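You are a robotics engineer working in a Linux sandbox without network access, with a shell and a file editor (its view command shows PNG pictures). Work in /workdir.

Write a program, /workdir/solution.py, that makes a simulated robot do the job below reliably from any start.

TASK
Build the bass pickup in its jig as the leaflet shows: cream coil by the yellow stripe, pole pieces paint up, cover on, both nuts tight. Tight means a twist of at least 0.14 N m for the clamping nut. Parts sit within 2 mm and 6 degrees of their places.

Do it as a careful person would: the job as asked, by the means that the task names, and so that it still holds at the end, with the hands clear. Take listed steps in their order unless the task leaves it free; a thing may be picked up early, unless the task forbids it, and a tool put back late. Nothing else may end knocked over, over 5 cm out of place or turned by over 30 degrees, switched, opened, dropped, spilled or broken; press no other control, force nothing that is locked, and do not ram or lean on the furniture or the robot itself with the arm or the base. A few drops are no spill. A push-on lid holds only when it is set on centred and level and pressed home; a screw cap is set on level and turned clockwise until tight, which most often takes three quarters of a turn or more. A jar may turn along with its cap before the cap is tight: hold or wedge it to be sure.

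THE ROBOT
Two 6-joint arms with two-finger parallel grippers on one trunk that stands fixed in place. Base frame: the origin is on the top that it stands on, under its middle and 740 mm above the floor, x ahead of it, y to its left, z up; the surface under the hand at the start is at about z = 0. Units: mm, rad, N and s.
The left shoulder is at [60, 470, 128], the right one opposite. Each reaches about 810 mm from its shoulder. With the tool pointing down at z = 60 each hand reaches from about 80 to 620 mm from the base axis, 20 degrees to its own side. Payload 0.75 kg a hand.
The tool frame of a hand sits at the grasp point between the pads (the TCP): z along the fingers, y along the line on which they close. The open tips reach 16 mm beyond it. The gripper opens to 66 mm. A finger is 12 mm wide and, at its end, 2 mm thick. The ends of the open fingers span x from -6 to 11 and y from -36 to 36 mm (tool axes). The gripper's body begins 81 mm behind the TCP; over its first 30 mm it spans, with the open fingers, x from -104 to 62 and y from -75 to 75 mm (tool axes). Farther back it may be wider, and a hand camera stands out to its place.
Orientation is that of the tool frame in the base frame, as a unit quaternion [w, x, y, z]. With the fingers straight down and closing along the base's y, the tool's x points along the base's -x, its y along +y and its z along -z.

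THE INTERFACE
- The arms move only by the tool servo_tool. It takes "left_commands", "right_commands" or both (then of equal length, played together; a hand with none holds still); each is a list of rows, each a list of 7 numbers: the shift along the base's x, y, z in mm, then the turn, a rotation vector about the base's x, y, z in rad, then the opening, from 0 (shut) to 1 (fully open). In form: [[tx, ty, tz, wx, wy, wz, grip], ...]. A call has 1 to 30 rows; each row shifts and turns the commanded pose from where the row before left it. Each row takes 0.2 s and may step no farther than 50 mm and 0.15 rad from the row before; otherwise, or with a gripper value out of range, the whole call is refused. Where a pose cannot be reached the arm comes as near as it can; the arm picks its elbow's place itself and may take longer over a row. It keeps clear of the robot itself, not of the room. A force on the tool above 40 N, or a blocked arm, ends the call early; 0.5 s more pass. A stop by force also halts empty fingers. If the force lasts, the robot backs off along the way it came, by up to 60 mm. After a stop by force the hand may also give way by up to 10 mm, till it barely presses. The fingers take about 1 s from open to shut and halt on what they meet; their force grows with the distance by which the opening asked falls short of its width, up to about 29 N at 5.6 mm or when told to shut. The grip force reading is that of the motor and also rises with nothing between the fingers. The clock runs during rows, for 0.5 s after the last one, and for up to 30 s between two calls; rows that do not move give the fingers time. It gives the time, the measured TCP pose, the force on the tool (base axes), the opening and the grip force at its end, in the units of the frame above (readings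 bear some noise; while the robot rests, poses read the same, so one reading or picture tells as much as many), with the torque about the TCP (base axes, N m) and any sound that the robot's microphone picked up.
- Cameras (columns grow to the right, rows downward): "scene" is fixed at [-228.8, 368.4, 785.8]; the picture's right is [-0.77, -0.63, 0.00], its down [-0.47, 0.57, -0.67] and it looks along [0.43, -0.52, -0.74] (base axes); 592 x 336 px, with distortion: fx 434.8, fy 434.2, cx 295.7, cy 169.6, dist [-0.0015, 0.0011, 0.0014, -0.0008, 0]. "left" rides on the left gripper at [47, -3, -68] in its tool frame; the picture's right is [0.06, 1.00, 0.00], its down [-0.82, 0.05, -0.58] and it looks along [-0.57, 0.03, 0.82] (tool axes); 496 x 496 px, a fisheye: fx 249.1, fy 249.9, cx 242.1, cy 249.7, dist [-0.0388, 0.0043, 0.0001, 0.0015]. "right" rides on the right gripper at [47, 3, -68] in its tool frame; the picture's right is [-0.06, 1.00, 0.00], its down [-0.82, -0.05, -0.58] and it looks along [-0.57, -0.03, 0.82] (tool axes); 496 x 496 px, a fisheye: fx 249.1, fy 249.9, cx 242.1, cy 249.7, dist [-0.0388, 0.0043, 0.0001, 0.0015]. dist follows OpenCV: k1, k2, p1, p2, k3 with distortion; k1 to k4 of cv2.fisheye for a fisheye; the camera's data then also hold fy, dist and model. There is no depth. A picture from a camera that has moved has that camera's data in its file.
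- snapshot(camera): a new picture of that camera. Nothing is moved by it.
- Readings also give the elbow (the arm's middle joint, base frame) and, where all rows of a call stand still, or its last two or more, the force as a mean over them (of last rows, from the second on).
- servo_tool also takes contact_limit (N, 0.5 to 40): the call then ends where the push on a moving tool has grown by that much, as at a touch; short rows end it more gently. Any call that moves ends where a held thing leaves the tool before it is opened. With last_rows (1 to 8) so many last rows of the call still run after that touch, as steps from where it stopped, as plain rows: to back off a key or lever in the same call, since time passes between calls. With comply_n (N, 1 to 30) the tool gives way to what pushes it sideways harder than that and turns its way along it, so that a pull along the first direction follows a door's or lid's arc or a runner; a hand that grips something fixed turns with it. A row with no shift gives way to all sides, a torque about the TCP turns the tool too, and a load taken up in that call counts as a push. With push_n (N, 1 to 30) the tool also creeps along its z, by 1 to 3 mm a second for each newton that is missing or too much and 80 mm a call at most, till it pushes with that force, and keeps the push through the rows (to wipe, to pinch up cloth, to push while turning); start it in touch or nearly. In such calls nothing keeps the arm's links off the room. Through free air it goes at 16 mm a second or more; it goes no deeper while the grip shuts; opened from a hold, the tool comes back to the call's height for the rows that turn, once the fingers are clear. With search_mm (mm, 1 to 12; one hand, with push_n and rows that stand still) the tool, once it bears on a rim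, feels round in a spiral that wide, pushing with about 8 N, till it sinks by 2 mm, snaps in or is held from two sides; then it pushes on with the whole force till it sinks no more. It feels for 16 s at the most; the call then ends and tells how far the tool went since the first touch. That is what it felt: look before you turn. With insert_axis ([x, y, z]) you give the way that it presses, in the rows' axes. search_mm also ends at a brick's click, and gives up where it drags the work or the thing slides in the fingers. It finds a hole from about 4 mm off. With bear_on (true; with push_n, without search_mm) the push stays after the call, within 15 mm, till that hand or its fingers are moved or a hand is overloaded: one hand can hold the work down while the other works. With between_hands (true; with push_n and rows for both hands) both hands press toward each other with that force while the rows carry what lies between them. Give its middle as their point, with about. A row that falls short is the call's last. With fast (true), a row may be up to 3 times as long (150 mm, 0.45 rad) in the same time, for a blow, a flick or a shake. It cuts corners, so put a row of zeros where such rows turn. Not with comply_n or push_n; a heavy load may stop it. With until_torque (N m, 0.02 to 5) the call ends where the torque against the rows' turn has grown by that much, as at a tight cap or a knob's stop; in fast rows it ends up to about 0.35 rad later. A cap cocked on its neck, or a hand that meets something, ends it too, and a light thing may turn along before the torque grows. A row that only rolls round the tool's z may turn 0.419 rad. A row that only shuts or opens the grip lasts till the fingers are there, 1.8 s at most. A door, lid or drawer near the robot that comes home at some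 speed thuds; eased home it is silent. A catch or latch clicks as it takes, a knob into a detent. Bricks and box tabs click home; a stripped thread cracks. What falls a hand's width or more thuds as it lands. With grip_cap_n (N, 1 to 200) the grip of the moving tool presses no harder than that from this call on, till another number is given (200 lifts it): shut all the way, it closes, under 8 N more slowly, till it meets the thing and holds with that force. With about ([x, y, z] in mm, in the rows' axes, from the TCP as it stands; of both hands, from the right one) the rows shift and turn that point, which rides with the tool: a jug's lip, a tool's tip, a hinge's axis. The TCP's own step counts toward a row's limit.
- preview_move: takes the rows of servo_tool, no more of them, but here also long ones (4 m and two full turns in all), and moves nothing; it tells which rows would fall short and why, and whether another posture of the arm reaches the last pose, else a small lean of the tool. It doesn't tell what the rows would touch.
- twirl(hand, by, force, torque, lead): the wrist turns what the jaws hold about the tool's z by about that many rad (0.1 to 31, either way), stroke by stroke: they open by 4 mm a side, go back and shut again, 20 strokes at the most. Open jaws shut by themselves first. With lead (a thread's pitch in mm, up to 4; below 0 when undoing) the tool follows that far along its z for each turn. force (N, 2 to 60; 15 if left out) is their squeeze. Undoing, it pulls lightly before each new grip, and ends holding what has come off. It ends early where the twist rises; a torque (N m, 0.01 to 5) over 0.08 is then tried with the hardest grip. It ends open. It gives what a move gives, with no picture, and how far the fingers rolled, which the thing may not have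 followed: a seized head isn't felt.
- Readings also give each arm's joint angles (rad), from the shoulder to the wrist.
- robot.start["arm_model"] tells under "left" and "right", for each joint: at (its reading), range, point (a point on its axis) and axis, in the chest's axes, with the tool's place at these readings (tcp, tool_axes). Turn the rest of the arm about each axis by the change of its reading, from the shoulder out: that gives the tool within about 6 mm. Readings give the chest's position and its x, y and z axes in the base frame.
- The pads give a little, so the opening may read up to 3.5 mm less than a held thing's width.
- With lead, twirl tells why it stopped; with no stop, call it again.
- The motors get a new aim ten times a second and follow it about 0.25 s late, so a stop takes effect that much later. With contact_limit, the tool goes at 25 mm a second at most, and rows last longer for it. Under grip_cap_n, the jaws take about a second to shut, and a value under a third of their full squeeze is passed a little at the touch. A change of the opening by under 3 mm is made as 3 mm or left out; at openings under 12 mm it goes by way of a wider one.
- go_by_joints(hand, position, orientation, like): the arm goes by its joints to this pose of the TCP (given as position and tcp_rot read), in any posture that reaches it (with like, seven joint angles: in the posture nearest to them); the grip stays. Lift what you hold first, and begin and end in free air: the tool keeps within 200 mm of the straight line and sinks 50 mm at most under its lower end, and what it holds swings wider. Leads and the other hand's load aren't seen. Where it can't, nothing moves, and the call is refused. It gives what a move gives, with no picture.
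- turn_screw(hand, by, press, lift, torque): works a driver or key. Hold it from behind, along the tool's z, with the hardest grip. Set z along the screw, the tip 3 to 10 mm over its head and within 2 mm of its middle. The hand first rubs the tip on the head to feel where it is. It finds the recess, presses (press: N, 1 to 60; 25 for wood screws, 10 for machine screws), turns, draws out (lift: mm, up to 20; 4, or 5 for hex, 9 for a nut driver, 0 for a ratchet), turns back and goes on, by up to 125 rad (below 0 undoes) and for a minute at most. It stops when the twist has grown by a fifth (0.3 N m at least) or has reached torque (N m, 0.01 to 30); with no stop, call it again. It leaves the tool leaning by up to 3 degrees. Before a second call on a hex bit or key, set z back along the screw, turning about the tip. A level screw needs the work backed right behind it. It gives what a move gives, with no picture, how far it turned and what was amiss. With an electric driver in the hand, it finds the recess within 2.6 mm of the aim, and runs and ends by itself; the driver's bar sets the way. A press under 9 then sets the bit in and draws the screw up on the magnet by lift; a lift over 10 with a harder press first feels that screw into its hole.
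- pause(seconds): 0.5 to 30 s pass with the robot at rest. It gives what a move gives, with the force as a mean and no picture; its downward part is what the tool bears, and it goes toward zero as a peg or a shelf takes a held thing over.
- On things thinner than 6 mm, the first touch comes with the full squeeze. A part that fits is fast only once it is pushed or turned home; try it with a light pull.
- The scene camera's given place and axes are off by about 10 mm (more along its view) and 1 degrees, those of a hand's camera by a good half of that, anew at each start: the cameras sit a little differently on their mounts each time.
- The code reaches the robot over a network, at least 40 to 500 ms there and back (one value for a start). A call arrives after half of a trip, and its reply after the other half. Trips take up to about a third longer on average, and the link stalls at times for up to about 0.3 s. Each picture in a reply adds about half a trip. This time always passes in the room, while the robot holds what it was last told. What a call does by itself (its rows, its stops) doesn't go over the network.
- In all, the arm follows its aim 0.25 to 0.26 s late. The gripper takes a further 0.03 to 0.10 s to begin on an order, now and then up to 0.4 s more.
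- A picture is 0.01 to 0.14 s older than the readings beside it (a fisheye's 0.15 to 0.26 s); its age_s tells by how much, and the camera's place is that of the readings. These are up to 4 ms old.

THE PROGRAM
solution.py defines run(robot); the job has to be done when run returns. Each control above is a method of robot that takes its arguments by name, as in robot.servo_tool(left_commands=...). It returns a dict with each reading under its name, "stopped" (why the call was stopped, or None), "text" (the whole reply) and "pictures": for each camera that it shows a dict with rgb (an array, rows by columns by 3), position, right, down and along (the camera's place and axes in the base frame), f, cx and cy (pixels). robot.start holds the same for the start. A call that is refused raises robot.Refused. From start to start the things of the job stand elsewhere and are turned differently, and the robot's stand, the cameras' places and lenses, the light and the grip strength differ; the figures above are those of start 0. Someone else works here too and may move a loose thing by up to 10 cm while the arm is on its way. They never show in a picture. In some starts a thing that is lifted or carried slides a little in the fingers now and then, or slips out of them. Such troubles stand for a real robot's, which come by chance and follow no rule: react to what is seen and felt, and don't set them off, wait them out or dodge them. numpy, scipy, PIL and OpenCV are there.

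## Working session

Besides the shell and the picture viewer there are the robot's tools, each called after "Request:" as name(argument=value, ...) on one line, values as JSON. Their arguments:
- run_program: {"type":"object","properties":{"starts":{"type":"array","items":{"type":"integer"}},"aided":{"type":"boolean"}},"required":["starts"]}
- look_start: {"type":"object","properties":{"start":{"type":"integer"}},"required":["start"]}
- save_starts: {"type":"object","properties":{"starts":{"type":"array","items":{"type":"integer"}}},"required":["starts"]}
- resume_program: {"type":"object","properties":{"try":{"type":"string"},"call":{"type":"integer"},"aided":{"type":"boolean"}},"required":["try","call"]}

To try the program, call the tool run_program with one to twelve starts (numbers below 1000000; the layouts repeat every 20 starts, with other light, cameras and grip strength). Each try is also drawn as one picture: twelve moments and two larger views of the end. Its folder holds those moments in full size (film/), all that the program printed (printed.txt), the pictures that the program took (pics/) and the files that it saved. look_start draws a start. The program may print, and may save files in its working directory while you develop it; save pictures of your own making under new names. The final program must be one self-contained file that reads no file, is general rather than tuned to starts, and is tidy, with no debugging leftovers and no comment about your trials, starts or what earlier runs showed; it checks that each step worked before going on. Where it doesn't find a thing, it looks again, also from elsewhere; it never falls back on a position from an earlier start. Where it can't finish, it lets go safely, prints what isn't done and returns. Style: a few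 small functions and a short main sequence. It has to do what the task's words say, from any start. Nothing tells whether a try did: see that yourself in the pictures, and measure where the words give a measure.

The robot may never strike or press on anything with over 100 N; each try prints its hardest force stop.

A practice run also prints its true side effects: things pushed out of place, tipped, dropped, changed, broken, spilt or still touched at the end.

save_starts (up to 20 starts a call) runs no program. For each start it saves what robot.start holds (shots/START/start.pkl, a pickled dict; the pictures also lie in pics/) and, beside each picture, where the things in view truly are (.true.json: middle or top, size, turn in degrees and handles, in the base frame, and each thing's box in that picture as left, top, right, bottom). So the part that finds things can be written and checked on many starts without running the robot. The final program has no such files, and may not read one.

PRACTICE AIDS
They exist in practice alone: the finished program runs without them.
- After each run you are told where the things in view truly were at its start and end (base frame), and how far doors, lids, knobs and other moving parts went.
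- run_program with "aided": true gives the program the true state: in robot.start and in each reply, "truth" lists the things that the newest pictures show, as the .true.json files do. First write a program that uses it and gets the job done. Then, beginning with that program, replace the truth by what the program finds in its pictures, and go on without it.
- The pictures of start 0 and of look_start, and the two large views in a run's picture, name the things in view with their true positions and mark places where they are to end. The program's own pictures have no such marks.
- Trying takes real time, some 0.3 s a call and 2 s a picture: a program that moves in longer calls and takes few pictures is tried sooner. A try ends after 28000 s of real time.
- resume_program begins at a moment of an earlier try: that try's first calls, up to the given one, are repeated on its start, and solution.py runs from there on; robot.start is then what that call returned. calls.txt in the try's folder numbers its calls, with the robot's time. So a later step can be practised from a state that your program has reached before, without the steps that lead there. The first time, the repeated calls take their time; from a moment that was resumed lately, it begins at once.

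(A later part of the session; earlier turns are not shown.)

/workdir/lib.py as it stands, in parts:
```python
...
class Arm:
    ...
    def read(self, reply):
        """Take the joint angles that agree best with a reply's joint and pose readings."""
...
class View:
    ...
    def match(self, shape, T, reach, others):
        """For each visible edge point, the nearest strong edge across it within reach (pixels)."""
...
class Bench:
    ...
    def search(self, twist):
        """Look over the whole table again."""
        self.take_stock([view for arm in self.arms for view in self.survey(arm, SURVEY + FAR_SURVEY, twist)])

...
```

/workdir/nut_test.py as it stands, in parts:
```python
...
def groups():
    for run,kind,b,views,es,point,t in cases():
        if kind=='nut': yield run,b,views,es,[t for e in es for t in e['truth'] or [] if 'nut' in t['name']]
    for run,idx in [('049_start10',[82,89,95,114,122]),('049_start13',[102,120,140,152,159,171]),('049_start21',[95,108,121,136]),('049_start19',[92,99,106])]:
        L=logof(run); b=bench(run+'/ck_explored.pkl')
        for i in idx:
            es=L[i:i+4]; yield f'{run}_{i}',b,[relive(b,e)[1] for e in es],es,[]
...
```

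```bash
cd /workdir && cat src/e_finding.py
```

```text
# ------------------------------------------------- finding things, calibrating

KINDS = {"cream": "coil", "black": "coil", "red": "pole", "blue": "pole"}
ROUND = ("pole", "nut")
REST_HEIGHT = {"jig": 0, "rack": 0, "plate": 14, "coil": 0, ON_EDGE: 0, "cover": 0}
# How far a pose may be off, in mm and rad along and about its own axes.
FREE = [15, 15, 15, 0.1, 0.1, 0.2]
ON_TABLE, ASKEW = [8, 8, 0.8, 0.005, 0.005, 0.2], [8, 8, 4, 0.08, 0.12, 0.2]
STANDING, LYING = [4, 4, 0.6, 0.004, 0.004, 0.001], [0.4, 4, 4, 0.2, 0.005, 0.001]
TUMBLED, NUDGED = [4, 4, 4, 0.3, 0.3, 0.001], [1, 1, 1, 0.01, 0.01, 0.01]
ERROR_SIZES = np.r_[np.radians([1, 0.7, 0.7, 2, 2, 1.5, 0.15]), 7, 7, 7, np.radians([0.7] * 3)]

Sight = collections.namedtuple("Sight", "view name fit")


class Thing:
    def __init__(self, kind, place, name=None):
        self.kind, self.pose, self.name = kind, place, name or KINDS.get(kind, kind)
        self.shape, self.done = SHAPES[self.name], False

    @property
    def middle(self):
        return apply(self.pose, self.shape.size * Z / 2)

    @property
    def top(self):
        return apply(self.pose, self.shape.corners)[:, 2].max()

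    @property
    def upright(self):
        return self.pose[2, 2] > 0.7 and self.name != ON_EDGE

    def covers(self, point, margin):
        """Whether a point lies over or under the thing."""
        return self.shape.distance(apply(inv(self.pose), [[*point[:2], self.pose[2, 3] + 1]]))[0] < margin

    def same(self, other):
        return other.kind == self.kind and self.covers(other.middle, 3)


def blobs(mask, least):
    """The pixels (column, row) of each connected patch."""
    count, labels, stats, _ = cv2.connectedComponentsWithStats(mask.astype(np.uint8))
    return [np.argwhere(labels == label)[:, ::-1] for label in range(1, count) if stats[label, 4] >= least]


def colour_masks(view):
    red, blue, light = view.tints()
    grey = (red > 0.14) & (red < 0.4) & (blue > -0.06)
    brass = np.uint8((blue < np.clip(0.55 * light, -0.55, -0.22)) & (red > 0.15))
    brass = cv2.morphologyEx(cv2.medianBlur(brass, 3), cv2.MORPH_CLOSE, np.ones((5, 5), np.uint8)) > 0
    masks = {"any": np.hypot(red, blue) > 0.17, "teal": (blue > 0.1) & (blue < 0.35) & (red < -0.05),
             "red": (red > 0.58) & (blue > -0.15), "blue": (blue > 0.34) & (red < 0.15), "nut": brass,
             "bare": (np.hypot(red, blue) > 0.12) | (light < -0.3), "copper": (red > 0.55) & (blue < -0.05) & (blue > -0.5),
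             "rack": (red > 0.35) & (red < 0.52) & (blue > -0.25) & (blue < 0) & (light > -0.1),
             "plate": (red > 0.14) & ((blue < -0.25) | (light > 0.6)), "cover": grey & (light > 0),
             "cream": grey & (light > 0) & ((blue < 0.14) | (light > 0.75)), "black": grey & (light < 0)}
    return {name: mask & view.usable for name, mask in masks.items()}


def sight_fingers(view):
    """Where the fingers are in the camera frame, which shows how the camera is mounted."""
    shape, usable, view.usable = finger_edges(view.width), view.usable, view.rim
    grey = view.image.mean(2)
    strength = cv2.GaussianBlur(np.minimum(np.hypot(*np.gradient(grey)), 10) * (cv2.erode(grey, np.ones((5, 5))) < 70), (0, 0), 1.5)
    start = inv(view.arm.nominal_mount)
    offsets = np.array(list(itertools.product(np.arange(-16, 16.1, 1.6), repeat=3)))
    merit = view.sample(view.project(apply(start, shape.points[::2]) + offsets[:, None]), strength).sum(1)
    fits = [view.fit(shape, shift(*offset) @ start, [8, 8, 8, 0.015, 0.015, 0.015]) for offset in offsets[np.argsort(-merit)[:30]]]
    view.usable = usable
    return Sight(view, "fingers", max(fits, key=lambda fit: fit.count))


def sight_flat(view, name, mask, play):
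    """Fits of a flat-lying shape to those patches of the mask that have about its size."""
    shape, z, sights = SHAPES[name], REST_HEIGHT[name], []
    size = shape.size
    for pixels in blobs(mask, 120):
        middle, sides, angle = cv2.minAreaRect(np.float32(view.ground(pixels, z + size[2] * 0.6)[:, :2]))
        if not (0.75 < max(sides) / size[1] < 1.3 and -10 < min(sides) - size[0] < 10 + size[2]):
            continue
        start = inv(view.camera) @ shift(*middle, z) @ turn(Z, angle + 90 * (sides[0] > sides[1]))
        fit = max((view.fit(shape, start @ turn(Z, spin) @ shift(x, y), play, (10, 6, 4, 2, 2))
                   for spin in ((0, 180) if name == "jig" else (0,)) for x, y in ((0, 0), (5, 0), (-5, 0), (0, 8), (0, -8))),
                  key=lambda fit: fit.count)
        if fit.score > 0.72 and fit.count > 0.55 * len(shape.points):
            sights.append(Sight(view, name, fit))
    return sights


def calibrate(arms, jig, sights):
    """Fit both arms' errors and the jig's place to all sights. The jig stays put, and all else lies level."""
    weights = []
    for _, name, fit in sights:
        noise = {"fingers": [0.02] * 3 + [1e-4] * 3, "jig": [0.3] * 3 + [1e-3] * 3}.get(name, [99, 99, 0.4, 1e-3, 1e-3, 9])
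        weights.append(np.linalg.cholesky(np.linalg.inv(fit.spread + np.diag(np.square(noise)))).T)

    def misses(x):
        errors, result = dict(zip(arms, x[3:].reshape(-1, 13) * ERROR_SIZES)), [x[3:]]
        cameras = {view: view.arm.true_pose(view.q, errors[view.arm]) @ view.arm.mount(errors[view.arm])
                   for view in {sight.view for sight in sights}}
        for (view, name, fit), weight in zip(sights, weights):
            seen = (view.arm.mount(errors[view.arm]) if name == "fingers" else cameras[view]) @ fit.pose
            known = (np.eye(4) if name == "fingers" else shift(*x[:2]) @ turn(Z, x[2]) if name == "jig"
                     else levelled(seen, REST_HEIGHT[name]))
            result.append(weight @ between(np.eye(4), inv(seen) @ known))
        return np.concatenate(result)

    start = np.concatenate([jig.pose[:2, 3], [heading(jig.pose[:3, 0])]] + [arm.errors / ERROR_SIZES for arm in arms])
    x = least_squares(misses, start, loss="soft_l1", f_scale=2, ftol=1e-4, max_nfev=25).x
    jig.pose = shift(*x[:2]) @ turn(Z, x[2])
    for arm, errors in zip(arms, x[3:].reshape(-1, 13)):
        arm.errors = errors * ERROR_SIZES
    return misses(x)


COUNTS = {"red": 4, "blue": 4, "nut": 2}
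PITS = {"rack": RACK_FLOOR, "coil": 0}
COLOURED = {"pole": (SHAPES["pole"].solids()[1:], 15 * Z), "nut": (SHAPES["nut"].solids(), 18 * Z)}


def lying(name, angle, rise=0):
    """A pole or a nut on its side, with its middle over the origin and its top end toward the angle, raised by so many degrees."""
    radius, _, length = SHAPES[name].drums[-1]
    return shift(z=min(radius, 10.8) - rise / 12) @ turn(Z, angle) @ turn(Y, 90 - rise) @ shift(z=-length / 2)


def rolled_level(place):
    """A round thing's pose, rolled about its axis till its y is level and its x points down."""
    return place @ turn(Z, heading(-place[2, :2]))


def level(things, point):
    """The height of the surface under a point."""
    return max([0] + [thing.pose[2, 3] + high[2] for thing in things for low, high in thing.shape.boxes
                      if (np.abs(apply(inv(thing.pose), point)[:2]) < high[:2]).all()])


def attitudes(name, flat):
    """The ways in which a pole or a nut can rest, each with the height of the surface there and how odd it is."""
    ways = [np.eye(4), shift(z=SHAPES[name].size[2]) @ turn(X, 180)]
    ways += [lying(name, angle, rise) for angle in range(0, 360, 20) for rise in {"pole": [0], "nut": [0, 15.5]}[name]]
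    levels = {0} | {round(thing.pose[2, 3] + high[2]) for thing in flat for _, high in thing.shape.boxes}
    pits = {(round(thing.pose[2, 3] + PITS[thing.name]), round(thing.top)) for thing in flat if thing.name in PITS and name == "pole"}
    return ([(shift(z=z) @ way, z, 0.12 * (z > 0) + 0.05 * (way[2, 2] < -0.9)) for z in levels for way in ways]
            + [(shift(z=floor), rim, 0) for floor, rim in pits])


def play_of(name, place):
    if name in ROUND:
        return STANDING if abs(place[2, 2]) > 0.9 else LYING
    return ON_TABLE if place[2, 2] > 0.9995 else np.multiply(ASKEW, [1, 1, 1, 1, 0.02 if name == ON_EDGE else 1, 1])


def overlap(view, masks, kind, place):
    """How well a pole or a nut at this place agrees with a view's colours; None if it is out of sight."""
    name, T = KINDS.get(kind, kind), inv(view.camera) @ place
    outlines = [view.project(apply(T, corners)) for corners in COLOURED[name][0]]
    low, high = np.int32(np.vstack(outlines).min(0)) - 4, np.int32(np.vstack(outlines).max(0)) + 6
    window = np.s_[low[1]:high[1], low[0]:high[0]]
    if low.min() < 0 or high.max() > len(view.rim) or (high - low).max() < 16:
        return None
    mask, usable, drawn = masks[kind][window], view.usable[window], np.zeros((high - low)[::-1], np.uint8)
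    for outline in outlines:
        cv2.fillConvexPoly(drawn, cv2.convexHull(np.int32((outline - low) * 8)), 1, shift=3)
    if usable[drawn > 0].mean() < 0.8:
        return None
    bare = view.sample(view.project(apply(T, np.linspace(2 * Z, 7 * Z, 4))), masks["bare"]).mean()
    return (mask & (drawn > 0)).sum() / (mask | (drawn > 0) & usable).sum() * (0.75 + 0.25 * bare)


def tumble(place, pivot, merit):
    """The pose near this one with the greatest merit. Found by random descent."""
    random, best = np.random.default_rng(0), (merit(place), place)
    for size in np.geomspace(1, 0.15, 200):
        place = best[1] @ pivot @ motion(size * random.normal(size=6) * [3, 3, 3, 0.4, 0.4, 0]) @ inv(pivot)
        best = max(best, (merit(place), place), key=lambda choice: choice[0])
    return best[1]


def agreement(views, masks, kind, place):
    """How well a pole or a nut at this place agrees with the colours in the views that show it best."""
    scores = [overlap(view, masks[view], kind, place) for view in views]
    scores = sorted((score for score in scores if score is not None), reverse=True)
    count = max(2, round(0.6 * len(scores)))
    return sum(scores[:count]) / count


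def explain(view, pixel, views, masks, kind, flat):
    """The place of a pole or a nut that best explains a patch of colour at this pixel, with a score."""
    name, merit = KINDS.get(kind, kind), functools.partial(agreement, views, masks, kind)
    shape, centre, rests = SHAPES[name], COLOURED[name][1], attitudes(name, flat)
    middles = {z: view.ground(pixel, z)[0] for z in {apply(rest, centre)[2].round() for rest, _, _ in rests}}
    levels = {z: level(flat, middle) for z, middle in middles.items()}
    places = [(shift(*(middles[z] - apply(rest, centre))[:2]) @ rest, odd) for rest, surface, odd in rests
              for z in [apply(rest, centre)[2].round()] if abs(levels[z] - surface) < 1.5]
    ranked = sorted(((merit(place) - odd, place, odd) for place, odd in places), key=lambda choice: -choice[0])
    starts = [(place, play_of(name, place), odd) for score, place, odd in ranked[:5] if score > 0.33]
    close = [other for other in views if other is not view and np.linalg.norm(other.camera[:3, 3] - view.ground(pixel, 12)) < 250]
    close, choices = close[:3] * (len(views) <= 4), []
    for place, _, _ in starts[:2] if len(close) > 1 else ():
        gaps = [thing.shape.distance(apply(inv(thing.pose) @ place, shape.corners)).min() for thing in flat]
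        propped = abs(place[2, 2]) < 0.9 and min(gaps) < 1
        if propped or ranked[0][0] < 0.75:
            starts.append((tumble(place, shift(*centre), merit), TUMBLED, 0.05 if propped else 0.13))
    for place, play, odd in starts:
        place = view.camera @ view.fit(shape, inv(view.camera) @ place, play, (5, 3, 3, 2), partners=close).pose
        sharp = np.mean([seer.fit(shape, inv(seer.camera) @ place, NUDGED, (3, 2)).score for seer in [view] + close])
        if apply(place, shape.corners)[:, 2].min() > -4 and (sharp > 0.42 or odd == 0):
            choices.append((merit(place) + 0.3 * sharp - odd, rolled_level(place)))
            log("   round", kind, odd, odd, merit(place), sharp, place)
    return max(choices, key=lambda choice: choice[0], default=(0, None))


def spot_small(views, masks, kind, ground, flat, known):
    """The poles of one colour, or the nuts, whose places agree with all views and are not known yet."""
    name, found = KINDS.get(kind, kind), [(np.inf, place) for place in known]
    width, centre = SHAPES[name].size[0], COLOURED[name][1]
    for view in views:
        taken = view.silhouette([apply(place, corners) for place in known for corners in COLOURED[name][0]], inv(view.camera))
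        masks[view][kind] &= cv2.dilate(np.uint8(taken), np.ones((5, 5), np.uint8)) == 0
    patches = [(view, pixels) for view in views for pixels in blobs(masks[view][kind], 12 if name == "pole" else 60)]
    for view, pixels in sorted(patches, key=lambda patch: -len(patch[1])) * (len(known) < COUNTS[kind]):
        pixel = pixels.mean(0)[None]
        spot = view.ground(pixel, 12)[0]
        area = len(pixels) * np.sum((spot - view.camera[:3, 3]) ** 2) / view.focal.prod()
        settled = [apply(place, centre) for score, place in found if score > 0.85]
        if (area < {"pole": 400, "nut": 1500}[name] and ground.room(spot[None])[0] > 2
                and all(np.linalg.norm(view.ground(pixel, other[2])[0] - other) > width / 2 + 4 for other in settled)):
            score, place = explain(view, pixel, views, masks, kind, flat)
            rivals = [score > 0.63 and np.linalg.norm(apply(place - other, centre)) < 0.9 * width for _, other in found]
            if score > max([0.63] + [other for (other, _), rival in zip(found, rivals) if rival]):
                found = [choice for choice, rival in zip(found, rivals) if not rival] + [(score, place)]
    return [Thing(kind, place) for _, place in sorted(found, key=lambda choice: -choice[0])[len(known):COUNTS[kind]]]


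def cover_paint(views, paints, name, ground, known):
    """Poses of a flat thing, the best first, at which it fills a patch of its paint in all views. Found by random descent."""
    low, high = SHAPES[name].boxes[0]
    half, random = (high - low) / 2, np.random.default_rng(0)
    grid = np.array(list(itertools.product((-1, 0, 1), np.linspace(-1, 1, 7), [0])))
    rim = grid[np.abs(grid).max(1) == 1]
    probes = np.vstack([grid * (half - 3), rim * half + 6 * np.trunc(rim)])
    weights = np.r_[np.ones(len(grid)) / len(grid), -np.ones(len(rim)) / len(rim)]
    solids = [apply(thing.pose, corners) for thing in known for corners in thing.shape.solids()[thing.name == "jig":]]
    maps = {view: cv2.GaussianBlur(paints[view] * (2 - 0.7 * view.silhouette(solids, inv(view.camera))) - view.usable, (0, 0), 1.5)
            for view in views}
    seeds = np.vstack([view.ground(np.argwhere(paints[view][::3, ::3])[:, ::-1] * 3, 15) for view in views])
    seeds = seeds[(ground.room(seeds) > 0) & (np.hypot(seeds[:, 0] - 250, 0.7 * seeds[:, 1]) < 360)]
    cells = np.unique(np.round(seeds / 15), axis=0, return_index=True)[1]
    if len(cells) == 0:
        return []
    states = np.c_[seeds[random.choice(cells, 120)], random.uniform(0, 180, 120), np.zeros((120, 2))]
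    for step in range(24):
        spread = np.array([20, 20, 8, 40, 5, 8]) * 0.88 ** step
        tries = states[:, None] + spread * random.normal(size=(len(states), 24, 6)) * (np.arange(24) > 0)[:, None]
        tries = np.clip(tries.reshape(-1, 6), [-999, -999, half[2], -999, -30, -45], [999, 999, 60, 999, 30, 45])
        turns = Rotation.from_euler("ZXY", tries[:, 3:], degrees=True).as_matrix()
        points = tries[:, None, :3] + probes @ turns.transpose(0, 2, 1)
        scores = np.mean([view.sample(view.project(apply(inv(view.camera), points)), maps[view]) for view in views], 0) @ weights
        scores -= 0.001 * np.abs(tries[:, 4:]).sum(1)
        best = scores.reshape(-1, 24).argmax(1) + 24 * np.arange(len(states))
        best = best[np.argsort(-scores[best])][:max(len(best) * 4 // 5, 30)]
        states = tries[best]
    fresh = [all(np.linalg.norm(state[:2] - other[:2]) > 6 for other in states[:index]) for index, state in enumerate(states)]
    return [pose(turns[index], tries[index, :3]) for index in best[fresh][:4]]


def fit_views(views, name, middle, others):
    """Fit a shape, from a rough pose of its middle, to the four views that show it best. Gives their agreement and the pose."""
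    def shown(view):
        points = apply(inv(view.camera) @ middle, shape.points)
        return view.sample(view.project(points), view.usable).mean() ** 2 / np.linalg.norm(points.mean(0))

    def fit(view, place, *options, partners=()):
        to_camera = inv(view.camera)
        return view.fit(shape, to_camera @ place, *options, [(other.shape, to_camera @ other.pose) for other in others], partners)

    def settle(start, play):
        if name == ON_EDGE:
            start = start @ turn(Y, np.degrees(np.arctan2(start[2, 0], start[2, 2])))
        place = views[0].camera @ fit(views[0], start, play, (9, 6, 4, 3), partners=views[1:]).pose
        fits = [fit(view, place, NUDGED, (4, 2, 2)) for view in views]
        return np.mean(sorted(fit.score * (fit.count > 25) for fit in fits)[-3:]) * (place[2, 2] > 0.7), place

    shape, height = SHAPES[name], REST_HEIGHT[name]
    views, foot = sorted(views, key=shown, reverse=True)[:4], middle @ shift(z=-shape.size[2] / 2)
    flat, place = settle(levelled(foot, height), [8, 8, 0.05, 0.001, 0.001, 0.2])
    play = play_of(name, turn(X, 10))
    best = max((settle(start, play) for start in (foot, levelled(foot, foot[2, 3]))), key=lambda choice: choice[0])
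    nudges = [nudge for way in BOTH for nudge in (shift(y=10 * way), shift(y=19 * way), shift(z=7 * way), turn(Y, 15 * way))]
    for nudge in nudges * 2:
        if 0.3 < best[0] < 0.9 and flat < 0.8:
            best = max(best, settle(best[1] @ nudge, play), key=lambda choice: choice[0])
    return max(best, (flat + 0.12, levelled(place, height)), key=lambda choice: choice[0])


def rough_poses(views, masks, kind, ground, known):
    """Where the middle of a flat thing may be: first by its outline on the bare mat, then by its paint."""
    name, middles = KINDS.get(kind, kind), []
    sights = [sight for view in views for sight in sight_flat(view, name, masks[view]["any"], [8, 8, 2, 0.02, 0.02, 0.2])]
    for view, _, fit in sorted(sights, key=lambda sight: np.linalg.norm(sight.fit.pose[:3, 3]) / sight.fit.score ** 4):
        middle = view.camera @ fit.pose @ shift(z=SHAPES[name].size[2] / 2)
        if all(np.linalg.norm(middle - other) > 15 for other in middles):
            middles.append(middle)
            yield middle
    yield from cover_paint(views, {view: masks[view][kind] | masks[view]["copper"] & (name == "coil") for view in views}, name, ground, known)


def painted(views, masks, paint, thing):
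    """The share of the views in which the middle of a thing's top has this colour."""
    face = apply(thing.pose, [(0, y, thing.shape.size[2]) for y in (-19, 0, 19)])
    shares = [[view.sample(view.project(apply(inv(view.camera), face)), mask).mean() for mask in (masks[view][paint], view.usable)]
              for view in views]
    coloured, usable = np.sum(shares, 0)
    return coloured / (usable + 0.1)


def spot_flat(views, masks, kind, ground, known):
    """The rack, the baseplate, a coil or the cover, however it lies: a list of one, or of none."""
    name, best, found = KINDS.get(kind, kind), 0.66, []
    for form, paint in [(name, kind)] + [(ON_EDGE, "copper")] * (name == "coil"):
        for middle in rough_poses(views, masks, kind, ground, known):
            score, place = fit_views(views, form, middle, [thing for thing in known if thing.name != "stand"])
            thing = Thing(kind, place, form)
            inside = any(other.shape.distance(apply(inv(other.pose), [thing.middle]))[0] < -1 for other in known)
            log("   flat", kind, form, score, painted(views, masks, paint, thing), place[:3, 3], place)
            if score > best and painted(views, masks, paint, thing) > 0.2 and not inside:
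                best, found = score, [thing]
            if best > 0.85:
                break
        if found:
            break
    return found


class Ground:
    """A map of what stands ahead of the robot and is too big to be a part: the leaflet and the mat's rim."""

    CELL, CORNER, SIZE = 4.0, np.array([180, -700]), (150, 350)

    def __init__(self):
        self.cells = np.c_[np.argwhere(np.ones(self.SIZE)) * self.CELL + self.CORNER, np.zeros(np.prod(self.SIZE))]
        self.open, self.distance = self.cells[:, 0] < 200, np.full(self.SIZE, 999.0)

    def add(self, views, masks, things):
        for view in views:
            seen = apply(inv(view.camera), self.cells)
            bare = cv2.morphologyEx(np.uint8(view.usable & ~masks[view]["any"] & (view.tints()[2] > -0.8)),
                                    cv2.MORPH_OPEN, np.ones((7, 7), np.uint8))
            shown = view.sample(view.project(seen).reshape(*self.SIZE, 2), bare).ravel() > 0.9
            self.open |= shown & (np.linalg.norm(seen, axis=1) < 600)
        for thing in things:
            self.open |= thing.shape.distance(apply(inv(thing.pose), self.cells + thing.pose[2, 3] * Z)) < 14
        taken = cv2.morphologyEx(np.uint8(~self.open).reshape(self.SIZE), cv2.MORPH_OPEN,
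                                 cv2.getStructuringElement(cv2.MORPH_ELLIPSE, (15, 15)))
        labels = cv2.connectedComponents(taken)[1]
        taken &= np.isin(labels, labels[-1])
        self.distance = self.CELL * (cv2.distanceTransform(1 - taken, cv2.DIST_L2, 5) - cv2.distanceTransform(taken, cv2.DIST_L2, 5))

    def room(self, points):
        """How far points lie from those things, which lean back as the leaflet does."""
        feet = points[:, :2] - 0.45 * points[:, 2:] * [1, 0]
        index = np.int32(np.round((feet - self.CORNER) / self.CELL))
        inside = np.clip(index, 0, np.subtract(self.SIZE, 1))
        return self.distance[inside[:, 0], inside[:, 1]] + self.CELL * np.maximum(-index[:, 0], 0)
```

```bash
cd /workdir && grep -n "" runs/056_start44/log.txt | grep -v "   round\|   flat" | sed -n 1,260p | cut -c1-200 | sed -n 75,150p; cat harness.py
```

```text
100: [   0.      0.      0.      1.  ]]
102: [   0.      1.     -0.   -282.46]
103: [  -0.      0.      1.      4.01]
104: [   0.      0.      0.      1.  ]]
106: [   0.      1.     -0.   -283.22]
107: [  -0.      0.      1.      0.02]
108: [   0.      0.      0.      1.  ]]
110: [  -0.      0.09    1.   -297.09]
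111: [  -1.      0.     -0.     16.55]
112: [   0.      0.      0.      1.  ]]
114: [  -0.      0.47    0.88 -296.68]
115: [  -1.      0.     -0.     16.55]
116: [   0.      0.      0.      1.  ]]
118: [  -0.     -0.1    -0.99 -267.52]
119: [  -1.     -0.      0.     16.54]
120: [   0.      0.      0.      1.  ]]
122: [   0.      1.     -0.   -216.19]
123: [  -0.      0.      1.     -0.03]
124: [   0.      0.      0.      1.  ]]
126: [  -0.      1.     -0.   -256.31]
127: [   0.      0.      1.     -0.03]
128: [   0.      0.      0.      1.  ]]
130: [  -0.      0.12    0.99 -265.53]
131: [  -1.      0.     -0.      4.55]
132: [   0.      0.      0.      1.  ]]
134: [  -0.      1.      0.   -283.26]
135: [  -0.     -0.      1.      4.  ]
136: [   0.      0.      0.      1.  ]]
138: [  -0.      1.      0.   -283.21]
139: [  -0.     -0.      1.     -0.  ]
140: [   0.      0.      0.      1.  ]]
142: [   0.      0.26    0.97 -298.58]
143: [  -1.     -0.      0.     16.53]
144: [   0.      0.      0.      1.  ]]
146: [   0.     -0.1    -0.99 -268.69]
147: [  -1.     -0.     -0.     16.54]
148: [   0.      0.      0.      1.  ]]
150: [   0.     -0.45   -0.89 -241.38]
151: [  -1.      0.     -0.      4.42]
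152: [   0.      0.      0.      1.  ]]
154: [  -0.      0.2     0.98 -274.93]
155: [  -1.     -0.     -0.      4.55]
156: [   0.      0.      0.      1.  ]]
158: [  -0.      0.55    0.84 -264.63]
159: [  -1.     -0.     -0.      4.34]
160: [   0.      0.      0.      1.  ]]
162: [   0.     -0.77   -0.64 -249.79]
163: [  -1.     -0.     -0.      4.5 ]
164: [   0.      0.      0.      1.  ]]
166: [   0.     -1.     -0.   -259.17]
167: [   0.      0.     -1.     19.87]
168: [   0.      0.      0.      1.  ]]
170: [   0.      1.     -0.   -146.5 ]
171: [   0.      0.      1.     -0.02]
172: [   0.      0.      0.      1.  ]]
174: [   0.      0.7    -0.71 -141.71]
175: [  -1.     -0.     -0.      4.55]
176: [   0.      0.      0.      1.  ]]
178: [   0.      0.68   -0.73 -141.5 ]
179: [  -1.      0.     -0.      4.55]
180: [   0.      0.      0.      1.  ]]
182: [   0.      0.74   -0.68 -142.08]
183: [  -1.     -0.     -0.      4.56]
184: [   0.      0.      0.      1.  ]]
186: [   0.      0.49   -0.87 -138.93]
187: [  -1.      0.     -0.      4.55]
188: [   0.      0.      0.      1.  ]]
190: [   0.      1.      0.   -102.39]
191: [   0.     -0.      1.     -0.01]
192: [   0.      0.      0.      1.  ]]
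194: [  0.    -0.45  -0.9  -94.83]
195: [ -1.     0.    -0.     4.55]
196: [  0.     0.     0.     1.  ]]
198: [   0.     -1.      0.   -106.71]
199: [  -0.     -0.     -1.     20.  ]
200: [   0.      0.      0.      1.  ]]
import sys,time,pickle,os,copy; sys.path.insert(0,'/workdir')
import lib
from lib import *
np.set_printoptions(precision=2,suppress=True,linewidth=200)
class Proxy:
    def __init__(s,robot,n=0): s.robot=robot; s.start=robot.start; s.Refused=robot.Refused; s.n=n; s.truth=None; s.last=None
    def __getattr__(s,name):
        f=getattr(s.robot,name)
        def call(**k):
            r=f(**k); s.n+=1; s.truth=r.get('truth',s.truth)
            if r.get('stopped') and 'torque grew' not in r['stopped']: print(f'  [{s.n}]',r['stopped'][11:80])
            if name=='snapshot': s.last=r
            return r
        return call
def checkpoint(b,name):
    r=b.robot; b.robot=None
    for a in b.arms: a.robot=None
    pickle.dump((b,r.n),open(f'ck_{name}.pkl','wb')); b.robot=r
    for a in b.arms: a.robot=r
    log('checkpoint',name,'call',r.n)
def restore(robot,path):
    b,n=pickle.load(open('/workdir/runs/'+path,'rb')); b.robot=Proxy(robot,n)
    for a in b.arms: a.robot=b.robot
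    for a in b.arms: a.clockwise=np.eye(6)[5]*np.sign(a.axes[5]@a.flange[:3,2])
    for t in b.things: t.shape=SHAPES[t.name]
    return b
def describe(b): print(' '.join(f"{t.kind}{'' if t.upright else '~'}{t.middle[:2].round().astype(int).tolist()}".replace(' ','') for t in b.things))
LOG=[]
def keep(b,arm,tag):
    r=b.robot.snapshot(camera=arm.hand); pic=r['pictures'][arm.hand]
    LOG.append(dict(tag=tag,hand=arm.hand,q=arm.q.copy(),width=arm.width,pic=pic,truth=r.get('truth'),errors=arm.errors.copy(),
        grip=arm.load,taken=getattr(arm,'taken',None),held=None if arm.held is None else b.things.index(arm.held),things=[(t.kind,t.pose.copy(),t.done) for t in b.things]))
    pickle.dump(LOG.pop(),open('log.pkl','ab')); keep.n+=1; LINES.append(''); open('log.txt','a').write(f'[{keep.n-1}] '); return View(arm,pic)
keep.n=0
def relive(b,e):
    a=b.arms[e['hand']=='right']; a.q=e['q']; a.width=e['width']; a.errors=e['errors']; a.load=e['grip']; a.taken=e.get('taken'); b.things=[]
    for k,T,d in e['things']: b.things.append(Thing(k,T)); b.things[-1].done=d
    b.jig=b.things[0]; a.held=None if e['held'] is None else b.things[e['held']]
    return a,View(a,e['pic'])
def six(T):
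    d=between(np.eye(4),T); return np.r_[d[:3],np.degrees(d[3:])]
def spy():
    def look(b,arm): return keep(b,arm,f'{b.robot.n}')
    Bench.look=look
def truth_line(T,kind=None):
    return ' '.join(f"{t['name'].replace(' ','_')}{np.round(t['centre']).astype(int).tolist()}t{round(t.get('tilt',0))}".replace(' ','') for t in T or [] if 'centre' in t and (kind is None or kind in t['name']))
def instrument():
    spy(); build,recover,explore,inspect,search=lib.build,lib.recover,Bench.explore,Bench.inspect,Bench.search
    def stock(b): log('STOCK',' '.join(f"{t.kind}{'' if t.upright else '~'}{t.middle.round().astype(int).tolist()}".replace(' ','') for t in b.things if not t.done))
    def b2(b,step):
        build(b,step); checkpoint(b,f"s{sum(t.done for t in b.things)-4}")
    def r2(b,step,twist):
        checkpoint(b,f't{b.robot.n}'); recover(b,step,twist)
    def e2(b): explore(b); stock(b); checkpoint(b,'explored')
    def i2(b,p,r): inspect(b,p,r); stock(b)
    def s2(b,t): search(b,t); stock(b)
    lib.build,lib.recover,Bench.explore,Bench.inspect,Bench.search=b2,r2,e2,i2,s2
```

```bash
cd /workdir && cat dips.py dips2.py; cat runs/056_start44/printed.txt; ls runs | tail -30
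```

```text
import sys,glob,re,collections
C=collections.defaultdict(list)
for f in sorted(sum((glob.glob(f'runs/{r}*/log.txt') for r in sys.argv[1:]),[])):
    L=open(f).read().split('\n'); kind=None
    for i,l in enumerate(L):
        m=re.search(r'FETCH (\w+) (\w+) .* lean (\d+)',l)
        if m: kind,hand,lean=m.groups()
        if l.startswith('  dip'):
            n=0
            while L[i+1+n].startswith('  stir'): n+=1
            C['pole' if kind in('red','blue') else 'coil' if kind in('cream','black') else kind].append((n,lean,f.split('/')[1],i+1,L[i+1+n].startswith('  lower')))
for k,v in C.items():
    print(k,len(v),sorted(collections.Counter(n for n,*_ in v).items()))
    for x in v:
        if x[0]>=2: print('    ',x)
from show import *
import glob,re
def vec(l): return np.array([float(x) for x in re.findall(r'\[([^\]]*)\]',l[l.index(' ',3):])[0].split()])
rows=[]
for f in sorted(sum((glob.glob(f'runs/{r}*/log.txt') for r in sys.argv[1:]),[])):
    run=f.split('/')[1]; L=open(f).read().split('\n'); P=logof(run); b=bench(run+'/ck_explored.pkl')
    for i,l in enumerate(L):
        m=re.search(r'FETCH (\w+) (\w+) .* lean (\d+)',l)
        if m: kind,hand,lean=m.groups(); src=np.array(re.findall(r'\[([^\]]*)\]',l[l.index('FETCH'):])[0].split(),float)
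        m=re.search(r'\[(\d+)\] load',l)
        if m: pic=int(m.group(1)); ld=vec(l) 
        if l.startswith('jig'): jz=vec(l)
        if l.startswith('base'): bz=vec(l)
        if l.startswith('  dip') and kind in ('red','blue'):
            n=0
            while L[i+1+n].startswith('  stir'): n+=1
            k=0
            while L[i+1+n+k].startswith('  lower'): k+=1
            if not k: continue
            a=b.arms[hand=='right']; T=a.true_pose(P[pic]['q'])
            d=vec(L[i+n]); last=vec(L[i+n+k]); e=d+last
            h=heading(-T[:3,0]); R=turn(Z,-h)[:2,:2]
            rows.append([int(run.split('start')[1]),h,int(lean),n,*(R@e[:2]),last[2],jz[2],ld[0],*src[:2],np.linalg.norm(src[:2]-a.points[0,:2])])
rows=np.array(rows); np.save('tmp/dips.npy',rows)
print('start head lean stirs ex ey zend jigz loadx srcx srcy reach')
print(rows[np.argsort(rows[:,4])][[*range(14),*range(-8,0)]])
print(np.corrcoef(rows[:,3:].T).round(2)); print(rows.mean(0),rows.std(0))
Mishap at 'b2 cover': the cover is no longer where it was
Mishap at 'b2 cover': the cover does not sit in its place
Mishap at 'b2 cover': no cover part is in sight
Mishap at 'b2 cover': the cover does not sit in its place
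  [835] row 5 (right hand): the held thing left the tool; the commanded pose 
Mishap at 'b2 nut': the arm met something on its way
052_start41
052_start42
053_start0
053_start10
053_start13
053_start17
053_start19
053_start21
053_start24
053_start25
053_start3
053_start41
053_start5
053_start9
054_start10
054_start13
054_start9
055_start9
056_start28
056_start31
056_start32
056_start33
056_start35
056_start37
056_start39
056_start43
056_start44
056_start46
056_start49
056_start50
```

```bash
cd /workdir && cat src/a_log.py; grep -v "^ \[\|   round\|   flat" runs/056_start44/log.txt | cut -c1-170 | sed -n 60,135p; python dips.py 053 056
```

```text
def log(*items):
    if len(items) == 4 and hasattr(items[2], "score"):
        d = between(np.eye(4), inv(items[3]) @ items[2].pose)
        items = items[:2] + ("%.2f" % items[2].score, items[2].count, np.r_[d[:3], np.degrees(d[3:])].round(1))
    LINES.append(" ".join(str(np.round(item, 2) if isinstance(item, (np.ndarray, np.floating)) else item) for item in items))
    open("log.txt", "a").write(LINES[-1] + "\n")


LINES = []
[41] track blue 0.94 80 [ 0.4 -0.1  0.   0.  -0.   0. ]
   filled 0.93
[42] load blue 0.67 57 [ 0.1 -0.   0.   0.   0.   0. ]
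jig  0.82 168 [ 0.2  0.1  0.1 -0.  -0.   0. ]
base black 0.74 83 [ 0.1 -0.4 -0.   0.  -0.   0.1]
[43] load blue 0.71 60 [-0.1 -0.   0.   0.  -0.   0. ]
jig  0.82 161 [ 0.2  0.1  0.  -0.  -0.   0. ]
base black 0.71 77 [ 0.2 -0.4  0.   0.  -0.   0. ]
  lined up 1 [0.01 0.  ] 5.18
  dip [ 0.02 -0.49 -0.34] [ -6.8 -12.3   3.2]
  stir 1.5 [-0.37  0.08 -4.61] [-1.3 -2.8  1.8]
  lower 1.9 [-0.09 -0.18  2.07]
  lower -2.5 [ 0.67  0.51 -0.38]
[44] seated blue 0.95 36 [-0.1  0.1  0.5 -0.  -0.  -0. ]
   off [0.07 0.14 0.54] jig 0.76 153 0.84
checkpoint s3 call 201
FETCH blue right 7.3 [ 186.62 -182.19   10.  ] [-0.  0.  1.] to [331.04 -12.8   30.  ] lean 10
[45] track blue 0.81 67 [ 0.7  0.9 -0.1  0.   0.   0. ]
   filled 0.91
[46] track blue 0.94 78 [-0.1  0.7 -0.   0.   0.  -0. ]
   filled 0.95
[47] load blue 0.70 58 [-0.1 -0.  -0.   0.  -0.   0. ]
jig  0.83 154 [ 0.3  0.1 -0.3 -0.1 -0.1 -0. ]
base black 0.99 95 [ 0.1 -0.4 -0.  -0.  -0.  -0.2]
[48] load blue 0.66 55 [ 0. -0. -0.  0. -0.  0.]
jig  0.77 124 [1.3 0.2 0.2 0.  0.  0.3]
base black 0.94 82 [-1.  -0.3 -0.   0.  -0.  -0.5]
  lined up 7 [-0.93  0.72] 4.32
  dip [ 0.17 -0.76 -6.24] [ -7.  -10.7   0.3]
  lower 0.3 [0.63 1.52 2.12]
  lower -2.5 [1.06 1.76 1.96]
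[49] seated blue 1.00 36 [-0.6  0.5 -1.7 -0.  -0.   0. ]
   off [0.63 0.52 1.69] jig 0.74 123 0.82
checkpoint s4 call 235
FETCH blue right 8.5 [ 212.99 -102.39    9.99] [-0.  0.  1.] to [331.37   6.19  30.  ] lean 10
[50] track blue 0.80 66 [ 0.5  0.5 -0.1  0.   0.  -0. ]
   filled 0.95
[51] track blue 0.95 79 [-0.   0.4 -0.   0.   0.   0. ]
   filled 0.94
[52] load blue 0.66 55 [ 0.3  0.   0.   0.  -0.   0. ]
jig  0.77 129 [ 0.8  0.3  0.1 -0.  -0.   0.2]
base black 0.97 75 [-0.3  0.7 -0.   0.  -0.  -0. ]
[53] load blue 0.77 64 [ 0.3  0.   0.  -0.  -0.   0. ]
jig  0.78 115 [1.3 0.2 0.2 0.1 0.1 0.3]
base black 0.98 64 [-0.7  0.7 -0.   0.  -0.  -0.1]
  lined up 7 [ 0.91 -0.49] 5.58
  dip [-0.44  0.57 -3.5 ] [-0.5 -2.9  2.4]
  lower 3.0 [-0.72 -0.33  1.26]
  lower -2.5 [-0.08  0.38  0.34]
[54] seated blue 0.94 34 [-1.5  0.5 -1.3 -0.  -0.1  0. ]
   off [1.53 0.55 1.33] jig 0.75 115 0.82
checkpoint s5 call 268
FETCH blue right 17.2 [ 302.5  -253.08   10.02] [0. 0. 1.] to [331.7   25.19  30.  ] lean 10
[55] track blue 0.89 34 [-1.2 -0.4  0.1  0.   0.  -0. ]
   filled 0.81
[56] track blue 0.55 21 [-0.4  0.2  0.   0.   0.  -0. ]
   filled 0.74
[57] load blue 0.47 39 [ 0.1  0.   0.  -0.  -0.  -0. ]
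jig  0.82 126 [ 0.1  0.2 -0.1 -0.1 -0.   0.1]
base black 0.94 59 [-0.6  0.7 -0.   0.  -0.   0. ]
[58] load blue 0.35 29 [ 0.1  0.   0.  -0.  -0.  -0. ]
jig  0.82 112 [ 0.7  0.1 -0.1 -0.  -0.   0. ]
base black 0.92 48 [-0.7  0.6  0.  -0.  -0.   0.1]
  lined up 1 [-0.02  0.23] 1.77
  dip [-1.03 -1.92 -3.59] [0.9 2.7 7.7]
  lower 2.9 [0.53 1.45 6.64]
[59] load blue 0.45 37 [-0.2  0.   0.  -0.   0.   0. ]
jig  0.89 137 [ 0.   0.2 -0.1 -0.1 -0.  -0. ]
base black 0.22 13 [ 0.   0.5 -0.  -0.   0.  -0.2]
[60] load blue 0.37 31 [ 0.4  0.   0.  -0.  -0.   0. ]
jig  0.79 110 [ 0.4  0.2 -0.1 -0.1 -0.   0.2]
base black 0.30 16 [-0.5  0.8 -0.  -0.  -0.  -0. ]
  lined up 2 [-0.13 -0.07] 3.17
  dip [-0.65 -0.81 -4.98] [-3.2 -5.7  1.9]
  lower 1.5 [0.26 0.33 1.51]
  lower -2.5 [-0.26 -1.01 -3.61]
plate 25 [(0, 18), (1, 6), (2, 1)]
     (2, '15', '053_start41', 306, True)
coil 48 [(0, 38), (1, 10)]
pole 208 [(0, 156), (1, 40), (2, 1), (3, 3), (4, 8)]
     (4, '0', '053_start10', 331, True)
     (4, '0', '053_start10', 409, False)
     (4, '0', '053_start10', 421, False)
     (3, '0', '053_start10', 433, True)
     (4, '0', '053_start13', 319, True)
     (4, '0', '053_start17', 492, True)
     (4, '0', '053_start9', 343, False)
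     (4, '0', '053_start9', 355, True)
     (4, '0', '053_start9', 377, True)
     (3, '10', '053_start9', 472, True)
     (2, '0', '056_start37', 368, False)
     (3, '0', '056_start37', 378, True)
cover 27 [(0, 17), (1, 10)]
nut 49 [(0, 41), (1, 5), (3, 1), (4, 2)]
     (4, '0', '053_start21', 647, False)
     (4, '0', '053_start21', 657, False)
     (3, '0', '053_start21', 667, True)
```

```bash
cd /workdir && python - <<'E'
import glob,re,collections
import numpy as np
R=collections.defaultdict(list)
for f in sorted(glob.glob('runs/05[36]*/log.txt')):
    L=open(f).read().split('\n'); kind=None
    for i,l in enumerate(L):
        m=re.search(r'FETCH (\w+) (\w+) .* lean (\d+)',l)
        if m: kind,hand,lean=m.groups()
        if l.startswith('  lower') and not L[i+1].startswith('  lower'):
            v=np.array(re.findall(r'\[([^\]]*)\]',l)[0].split(),float)
            R[kind].append((round(v[2],1),l.split()[1],f.split('/')[1],i+1))
for k,v in R.items():
    print(k,len(v),np.percentile([x[0] for x in v],[0,10,50,90,100]))
    print('   ',[x for x in v if x[0]>1.5])
E
```

```text
plate 24 [-1.   -0.44 -0.    0.4   0.5 ]
    []
cream 24 [-0.4  -0.2   0.25  0.67  0.8 ]
    []
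black 24 [-0.8  -0.4  -0.1   0.27  0.4 ]
    []
blue 98 [-3.6  -0.9  -0.15  0.8   6.6 ]
    [(np.float64(5.5), '1.8', '056_start39', 278), (np.float64(2.0), '-2.5', '056_start44', 518), (np.float64(6.6), '2.9', '056_start44', 553)]
red 98 [-1.7  -1.03 -0.15  0.8   2.5 ]
    [(np.float64(2.1), '-1.5', '053_start9', 477), (np.float64(2.5), '-2.5', '056_start44', 603), (np.float64(1.7), '-2.5', '056_start49', 445)]
cover 25 [0.1  0.14 0.4  2.36 2.9 ]
    [(np.float64(2.4), '-2.5', '053_start0', 523), (np.float64(2.5), '-1.6', '056_start43', 707), (np.float64(2.3), '-2.5', '056_start44', 678), (np.float64(2.9), '-2.5', '056_start44', 753)]
nut 115 [-1.5   0.24  1.2   2.88  5.8 ]
    [(np.float64(1.8), '-4', '053_start0', 605), (np.float64(2.3), '-1.2', '053_start13', 506), (np.float64(3.1), '-4', '053_start17', 627), (np.float64(1.6), '-4', '053_start17', 673), (np.float64(5.8), '1.3', '053_start19', 558), (np.float64(3.0), '-1.6', '053_start19', 586), (np.float64(4.1), '-1.1', '053_start21', 671), (np.float64(3.2), '-0.9', '053_start21', 675), (np.float64(1.6), '-2.5', '053_start21', 710), (np.float64(3.4), '-1.1', '053_start24', 717), (np.float64(1.6), '-2.3', '053_start24', 729), (np.float64(1.7), '-2.5', '053_start25', 608), (np.float64(1.7), '-2.2', '053_start25', 690), (np.float64(2.2), '-2.5', '053_start41', 635), (np.float64(2.1), '-4', '053_start5', 533), (np.float64(2.1), '-4', '056_start31', 517), (np.float64(1.6), '-2.0', '056_start31', 562), (np.float64(3.0), '-4', '056_start32', 562), (np.float64(3.4), '-0.6', '056_start33', 1208), (np.float64(1.6), '-2.3', '056_start33', 1576), (np.float64(1.6), '-2.5', '056_start35', 538), (np.float64(1.7), '-4', '056_start35', 579), (np.float64(2.3), '-2.4', '056_start35', 607), (np.float64(2.4), '-4', '056_start37', 523), (np.float64(3.2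), '-1.0', '056_start39', 523), (np.float64(2.7), '-1.1', '056_start39', 551), (np.float64(3.2), '-1.2', '056_start43', 820), (np.float64(1.8), '-2.5', '056_start43', 861), (np.float64(3.6), '-0.2', '056_start44', 910), (np.float64(3.9), '-4', '056_start44', 998), (np.float64(1.6), '-2.5', '056_start46', 825), (np.float64(1.9), '-4', '056_start46', 951), (np.float64(2.3), '-1.5', '056_start49', 574)]
```

```bash
cd /workdir && sed -n 262,296p runs/056_start39/log.txt | cut -c1-170; echo; sed -n 553,580p runs/056_start44/log.txt | cut -c1-170
```

```text
   off [0.54 0.6  0.65] jig 0.86 154 
checkpoint s2 call 191
FETCH blue right 7.0 [144.78 -65.4    9.91] [0. 0. 1.] to [328.  -27.3  30. ] lean 10
[45] track blue 0.73 61 [-1.8  0.5  0.   0.   0.  -0. ]
   filled 0.93
[46] track blue 0.90 75 [-0.  -0.3  0.2  0.  -0.   0. ]
   filled 0.92
[47] load blue 0.46 38 [ 0.1  0.   0.  -0.  -0.   0. ]
jig  0.79 154 [ 0.3  0.6 -0.2 -0.  -0.1  0. ]
base black 0.88 92 [ 0.4 -0.5 -0.  -0.   0.   0.3]
[48] load blue 0.49 41 [ 0.2  0.   0.  -0.  -0.   0. ]
jig  0.71 133 [ 0.2  0.7 -0.1  0.  -0.  -0. ]
base black 0.89 93 [ 0.4 -0.3 -0.  -0.   0.   0.4]
  lined up 4 [ 0.28 -0.03] 3.39
  dip [ 0.08  0.03 -2.22] [0.9 0.  4.1]
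  stir 1.5 [-0.44 -0.42 -4.67] [-1.2 -1.8  4.4]
  lower 1.8 [0.36 0.86 5.49]
[49] load blue 0.47 39 [ 0.2  0.   0.  -0.  -0.   0. ]
jig  0.77 154 [ 0.2  0.4 -0.2 -0.  -0.1  0. ]
base black 0.94 98 [ 0.1 -0.4 -0.  -0.   0.  -0.2]
[50] load blue 0.42 35 [ 0.3  0.   0.  -0.  -0.  -0. ]
jig  0.75 141 [ 0.3  0.5 -0.2  0.  -0.   0. ]
base black 0.95 100 [ 0.1 -0.3 -0.  -0.   0.  -0.1]
  lined up 4 [-0.28  0.13] 3.11
  dip [-0.24 -0.02 -2.17] [-2.2 -2.1  4.4]
  stir 1.5 [-0.4  -0.56 -5.5 ] [-2.4 -3.   1.1]
  lower 1.0 [ 0.27 -0.15  1.14]
  lower -2.5 [-0.29  0.39 -1.28]
[51] seated blue 0.95 38 [-0.3  0.2  2.1 -0.  -0.   0. ]
   off [0.32 0.16 2.07] jig 0.79 161 0.83
checkpoint s3 call 235
FETCH blue right 10.3 [ 244.67 -193.84    9.97] [-0.  0.  1.] to [327.95  -8.3   30.  ] lean 10
[52] track blue 0.56 45 [-0.4  0.6 -0.1 -0.   0.   0. ]
   filled 0.91
[53] track blue 0.84 67 [-0.2  0.1 -0.  -0.   0.  -0. ]

  lower 2.9 [0.53 1.45 6.64]
[59] load blue 0.45 37 [-0.2  0.   0.  -0.   0.   0. ]
jig  0.89 137 [ 0.   0.2 -0.1 -0.1 -0.  -0. ]
base black 0.22 13 [ 0.   0.5 -0.  -0.   0.  -0.2]
[60] load blue 0.37 31 [ 0.4  0.   0.  -0.  -0.   0. ]
jig  0.79 110 [ 0.4  0.2 -0.1 -0.1 -0.   0.2]
base black 0.30 16 [-0.5  0.8 -0.  -0.  -0.  -0. ]
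  lined up 2 [-0.13 -0.07] 3.17
  dip [-0.65 -0.81 -4.98] [-3.2 -5.7  1.9]
  lower 1.5 [0.26 0.33 1.51]
  lower -2.5 [-0.26 -1.01 -3.61]
[61] seated blue 0.47 17 [-0.4  0.2 -1.1 -0.  -0.  -0. ]
   off [0.42 0.22 1.08] jig 0.84 128 0.39
[62] seated blue 0.44 16 [-0.2 -1.4 -1.8  0.1 -0.   0. ]
   off [0.28 1.44 1.8 ] jig 0.88 210 0.67
[63] seated blue 0.53 17 [-0.  -0.3 -4.4  0.  -0.   0. ]
   off [0.02 0.32 4.45] jig 0.8 164 0.74
checkpoint s6 call 314
FETCH red right 5.4 [ 159.96 -256.31    9.97] [-0. -0.  1.] to [297.72 -31.23  30.  ] lean 0
[64] track red 0.94 78 [-1.8 -1.6  0.  -0.  -0.  -0. ]
   filled 0.95
[65] track red 0.91 77 [ 0.  -0.5 -0.  -0.  -0.  -0. ]
   filled 0.93
[66] load red 0.55 47 [ 0.  0. -0. -0. -0.  0.]
jig  0.98 212 [-0.1 -0.4 -0.1  0.   0.   0. ]
base cream 1.00 131 [-0.1 -0.2  0.  -0.  -0.   0.2]
[67] load red 0.62 53 [ 0.1  0.  -0.  -0.  -0.   0. ]
jig  0.99 193 [-0.  -0.1 -0.1 -0.   0.  -0. ]
```

```bash
cd /workdir && python - <<'E'
import glob,re,collections
import numpy as np
R=collections.defaultdict(list)
for f in sorted(glob.glob('runs/05[36]*/log.txt')):
    L=open(f).read().split('\n'); kind=None
    for i,l in enumerate(L):
        m=re.search(r'FETCH (\w+) (\w+) .* lean (\d+)',l)
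        if m: kind,hand,lean=m.groups()
        m=re.match(r'base (\w+) ([\d.]+) (\d+)',l)
        if m: R[(kind,m.group(1))].append((float(m.group(2)),int(m.group(3)),f.split('/')[1],i+1))
for k,v in R.items():
    print(k,len(v),np.percentile([x[0] for x in v],[0,2,10,50,90,100]))
    print('   ',sorted(v)[:10])
E
```

```text
('cream', 'plate') 48 [0.65   0.6782 0.74   0.81   0.86   0.89  ]
    [(0.65, 54, '056_start44', 459), (0.68, 55, '053_start13', 263), (0.72, 51, '053_start0', 335), (0.74, 55, '056_start50', 252), (0.74, 58, '053_start5', 260), (0.74, 61, '056_start50', 255), (0.74, 64, '056_start49', 279), (0.75, 56, '056_start44', 456), (0.76, 56, '053_start0', 332), (0.76, 65, '056_start32', 296)]
('black', 'plate') 48 [0.73  0.73  0.74  0.82  0.903 0.95 ]
    [(0.73, 38, '056_start37', 282), (0.73, 61, '053_start0', 353), (0.73, 61, '056_start44', 477), (0.74, 34, '056_start31', 258), (0.74, 37, '053_start24', 495), (0.74, 64, '053_start9', 306), (0.75, 40, '053_start13', 281), (0.75, 57, '056_start35', 252), (0.78, 69, '053_start17', 417), (0.79, 38, '053_start13', 278)]
('blue', 'black') 214 [0.22   0.4252 0.663  0.89   0.97   1.    ]
    [(0.22, 13, '056_start44', 556), (0.3, 16, '056_start44', 559), (0.37, 24, '056_start37', 376), (0.37, 25, '056_start37', 357), (0.42, 27, '056_start37', 366), (0.44, 29, '056_start46', 589), (0.52, 39, '056_start46', 586), (0.53, 39, '056_start37', 354), (0.55, 35, '053_start17', 490), (0.59, 40, '056_start33', 1023)]
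('red', 'cream') 202 [0.6    0.7002 0.83   0.99   1.     1.    ]
    [(0.6, 40, '056_start50', 447), (0.64, 44, '053_start25', 530), (0.68, 42, '056_start37', 433), (0.7, 43, '056_start37', 430), (0.7, 44, '056_start50', 444), (0.71, 49, '053_start25', 527), (0.75, 44, '053_start3', 706), (0.76, 42, '056_start28', 512), (0.77, 47, '056_start28', 509), (0.78, 61, '053_start13', 393)]
('cover', 'cream') 47 [0.58   0.6076 0.696  0.97   1.     1.    ]
    [(0.58, 25, '056_start44', 669), (0.61, 23, '056_start33', 1165), (0.67, 28, '056_start32', 476), (0.67, 37, '053_start19', 402), (0.69, 33, '053_start21', 518), (0.7, 35, '056_start28', 527), (0.71, 32, '056_start33', 1153), (0.71, 36, '053_start41', 505), (0.74, 39, '053_start13', 464), (0.75, 40, '053_start24', 659)]
('cover', 'black') 47 [0.24  0.24  0.426 0.93  1.    1.   ]
    [(0.24, 12, '056_start44', 743), (0.24, 18, '056_start44', 747), (0.26, 14, '056_start44', 869), (0.29, 21, '056_start44', 873), (0.33, 16, '056_start44', 670), (0.49, 27, '053_start17', 585), (0.51, 36, '053_start0', 515), (0.62, 35, '053_start21', 519), (0.63, 41, '056_start28', 528), (0.67, 36, '056_start37', 480)]
```

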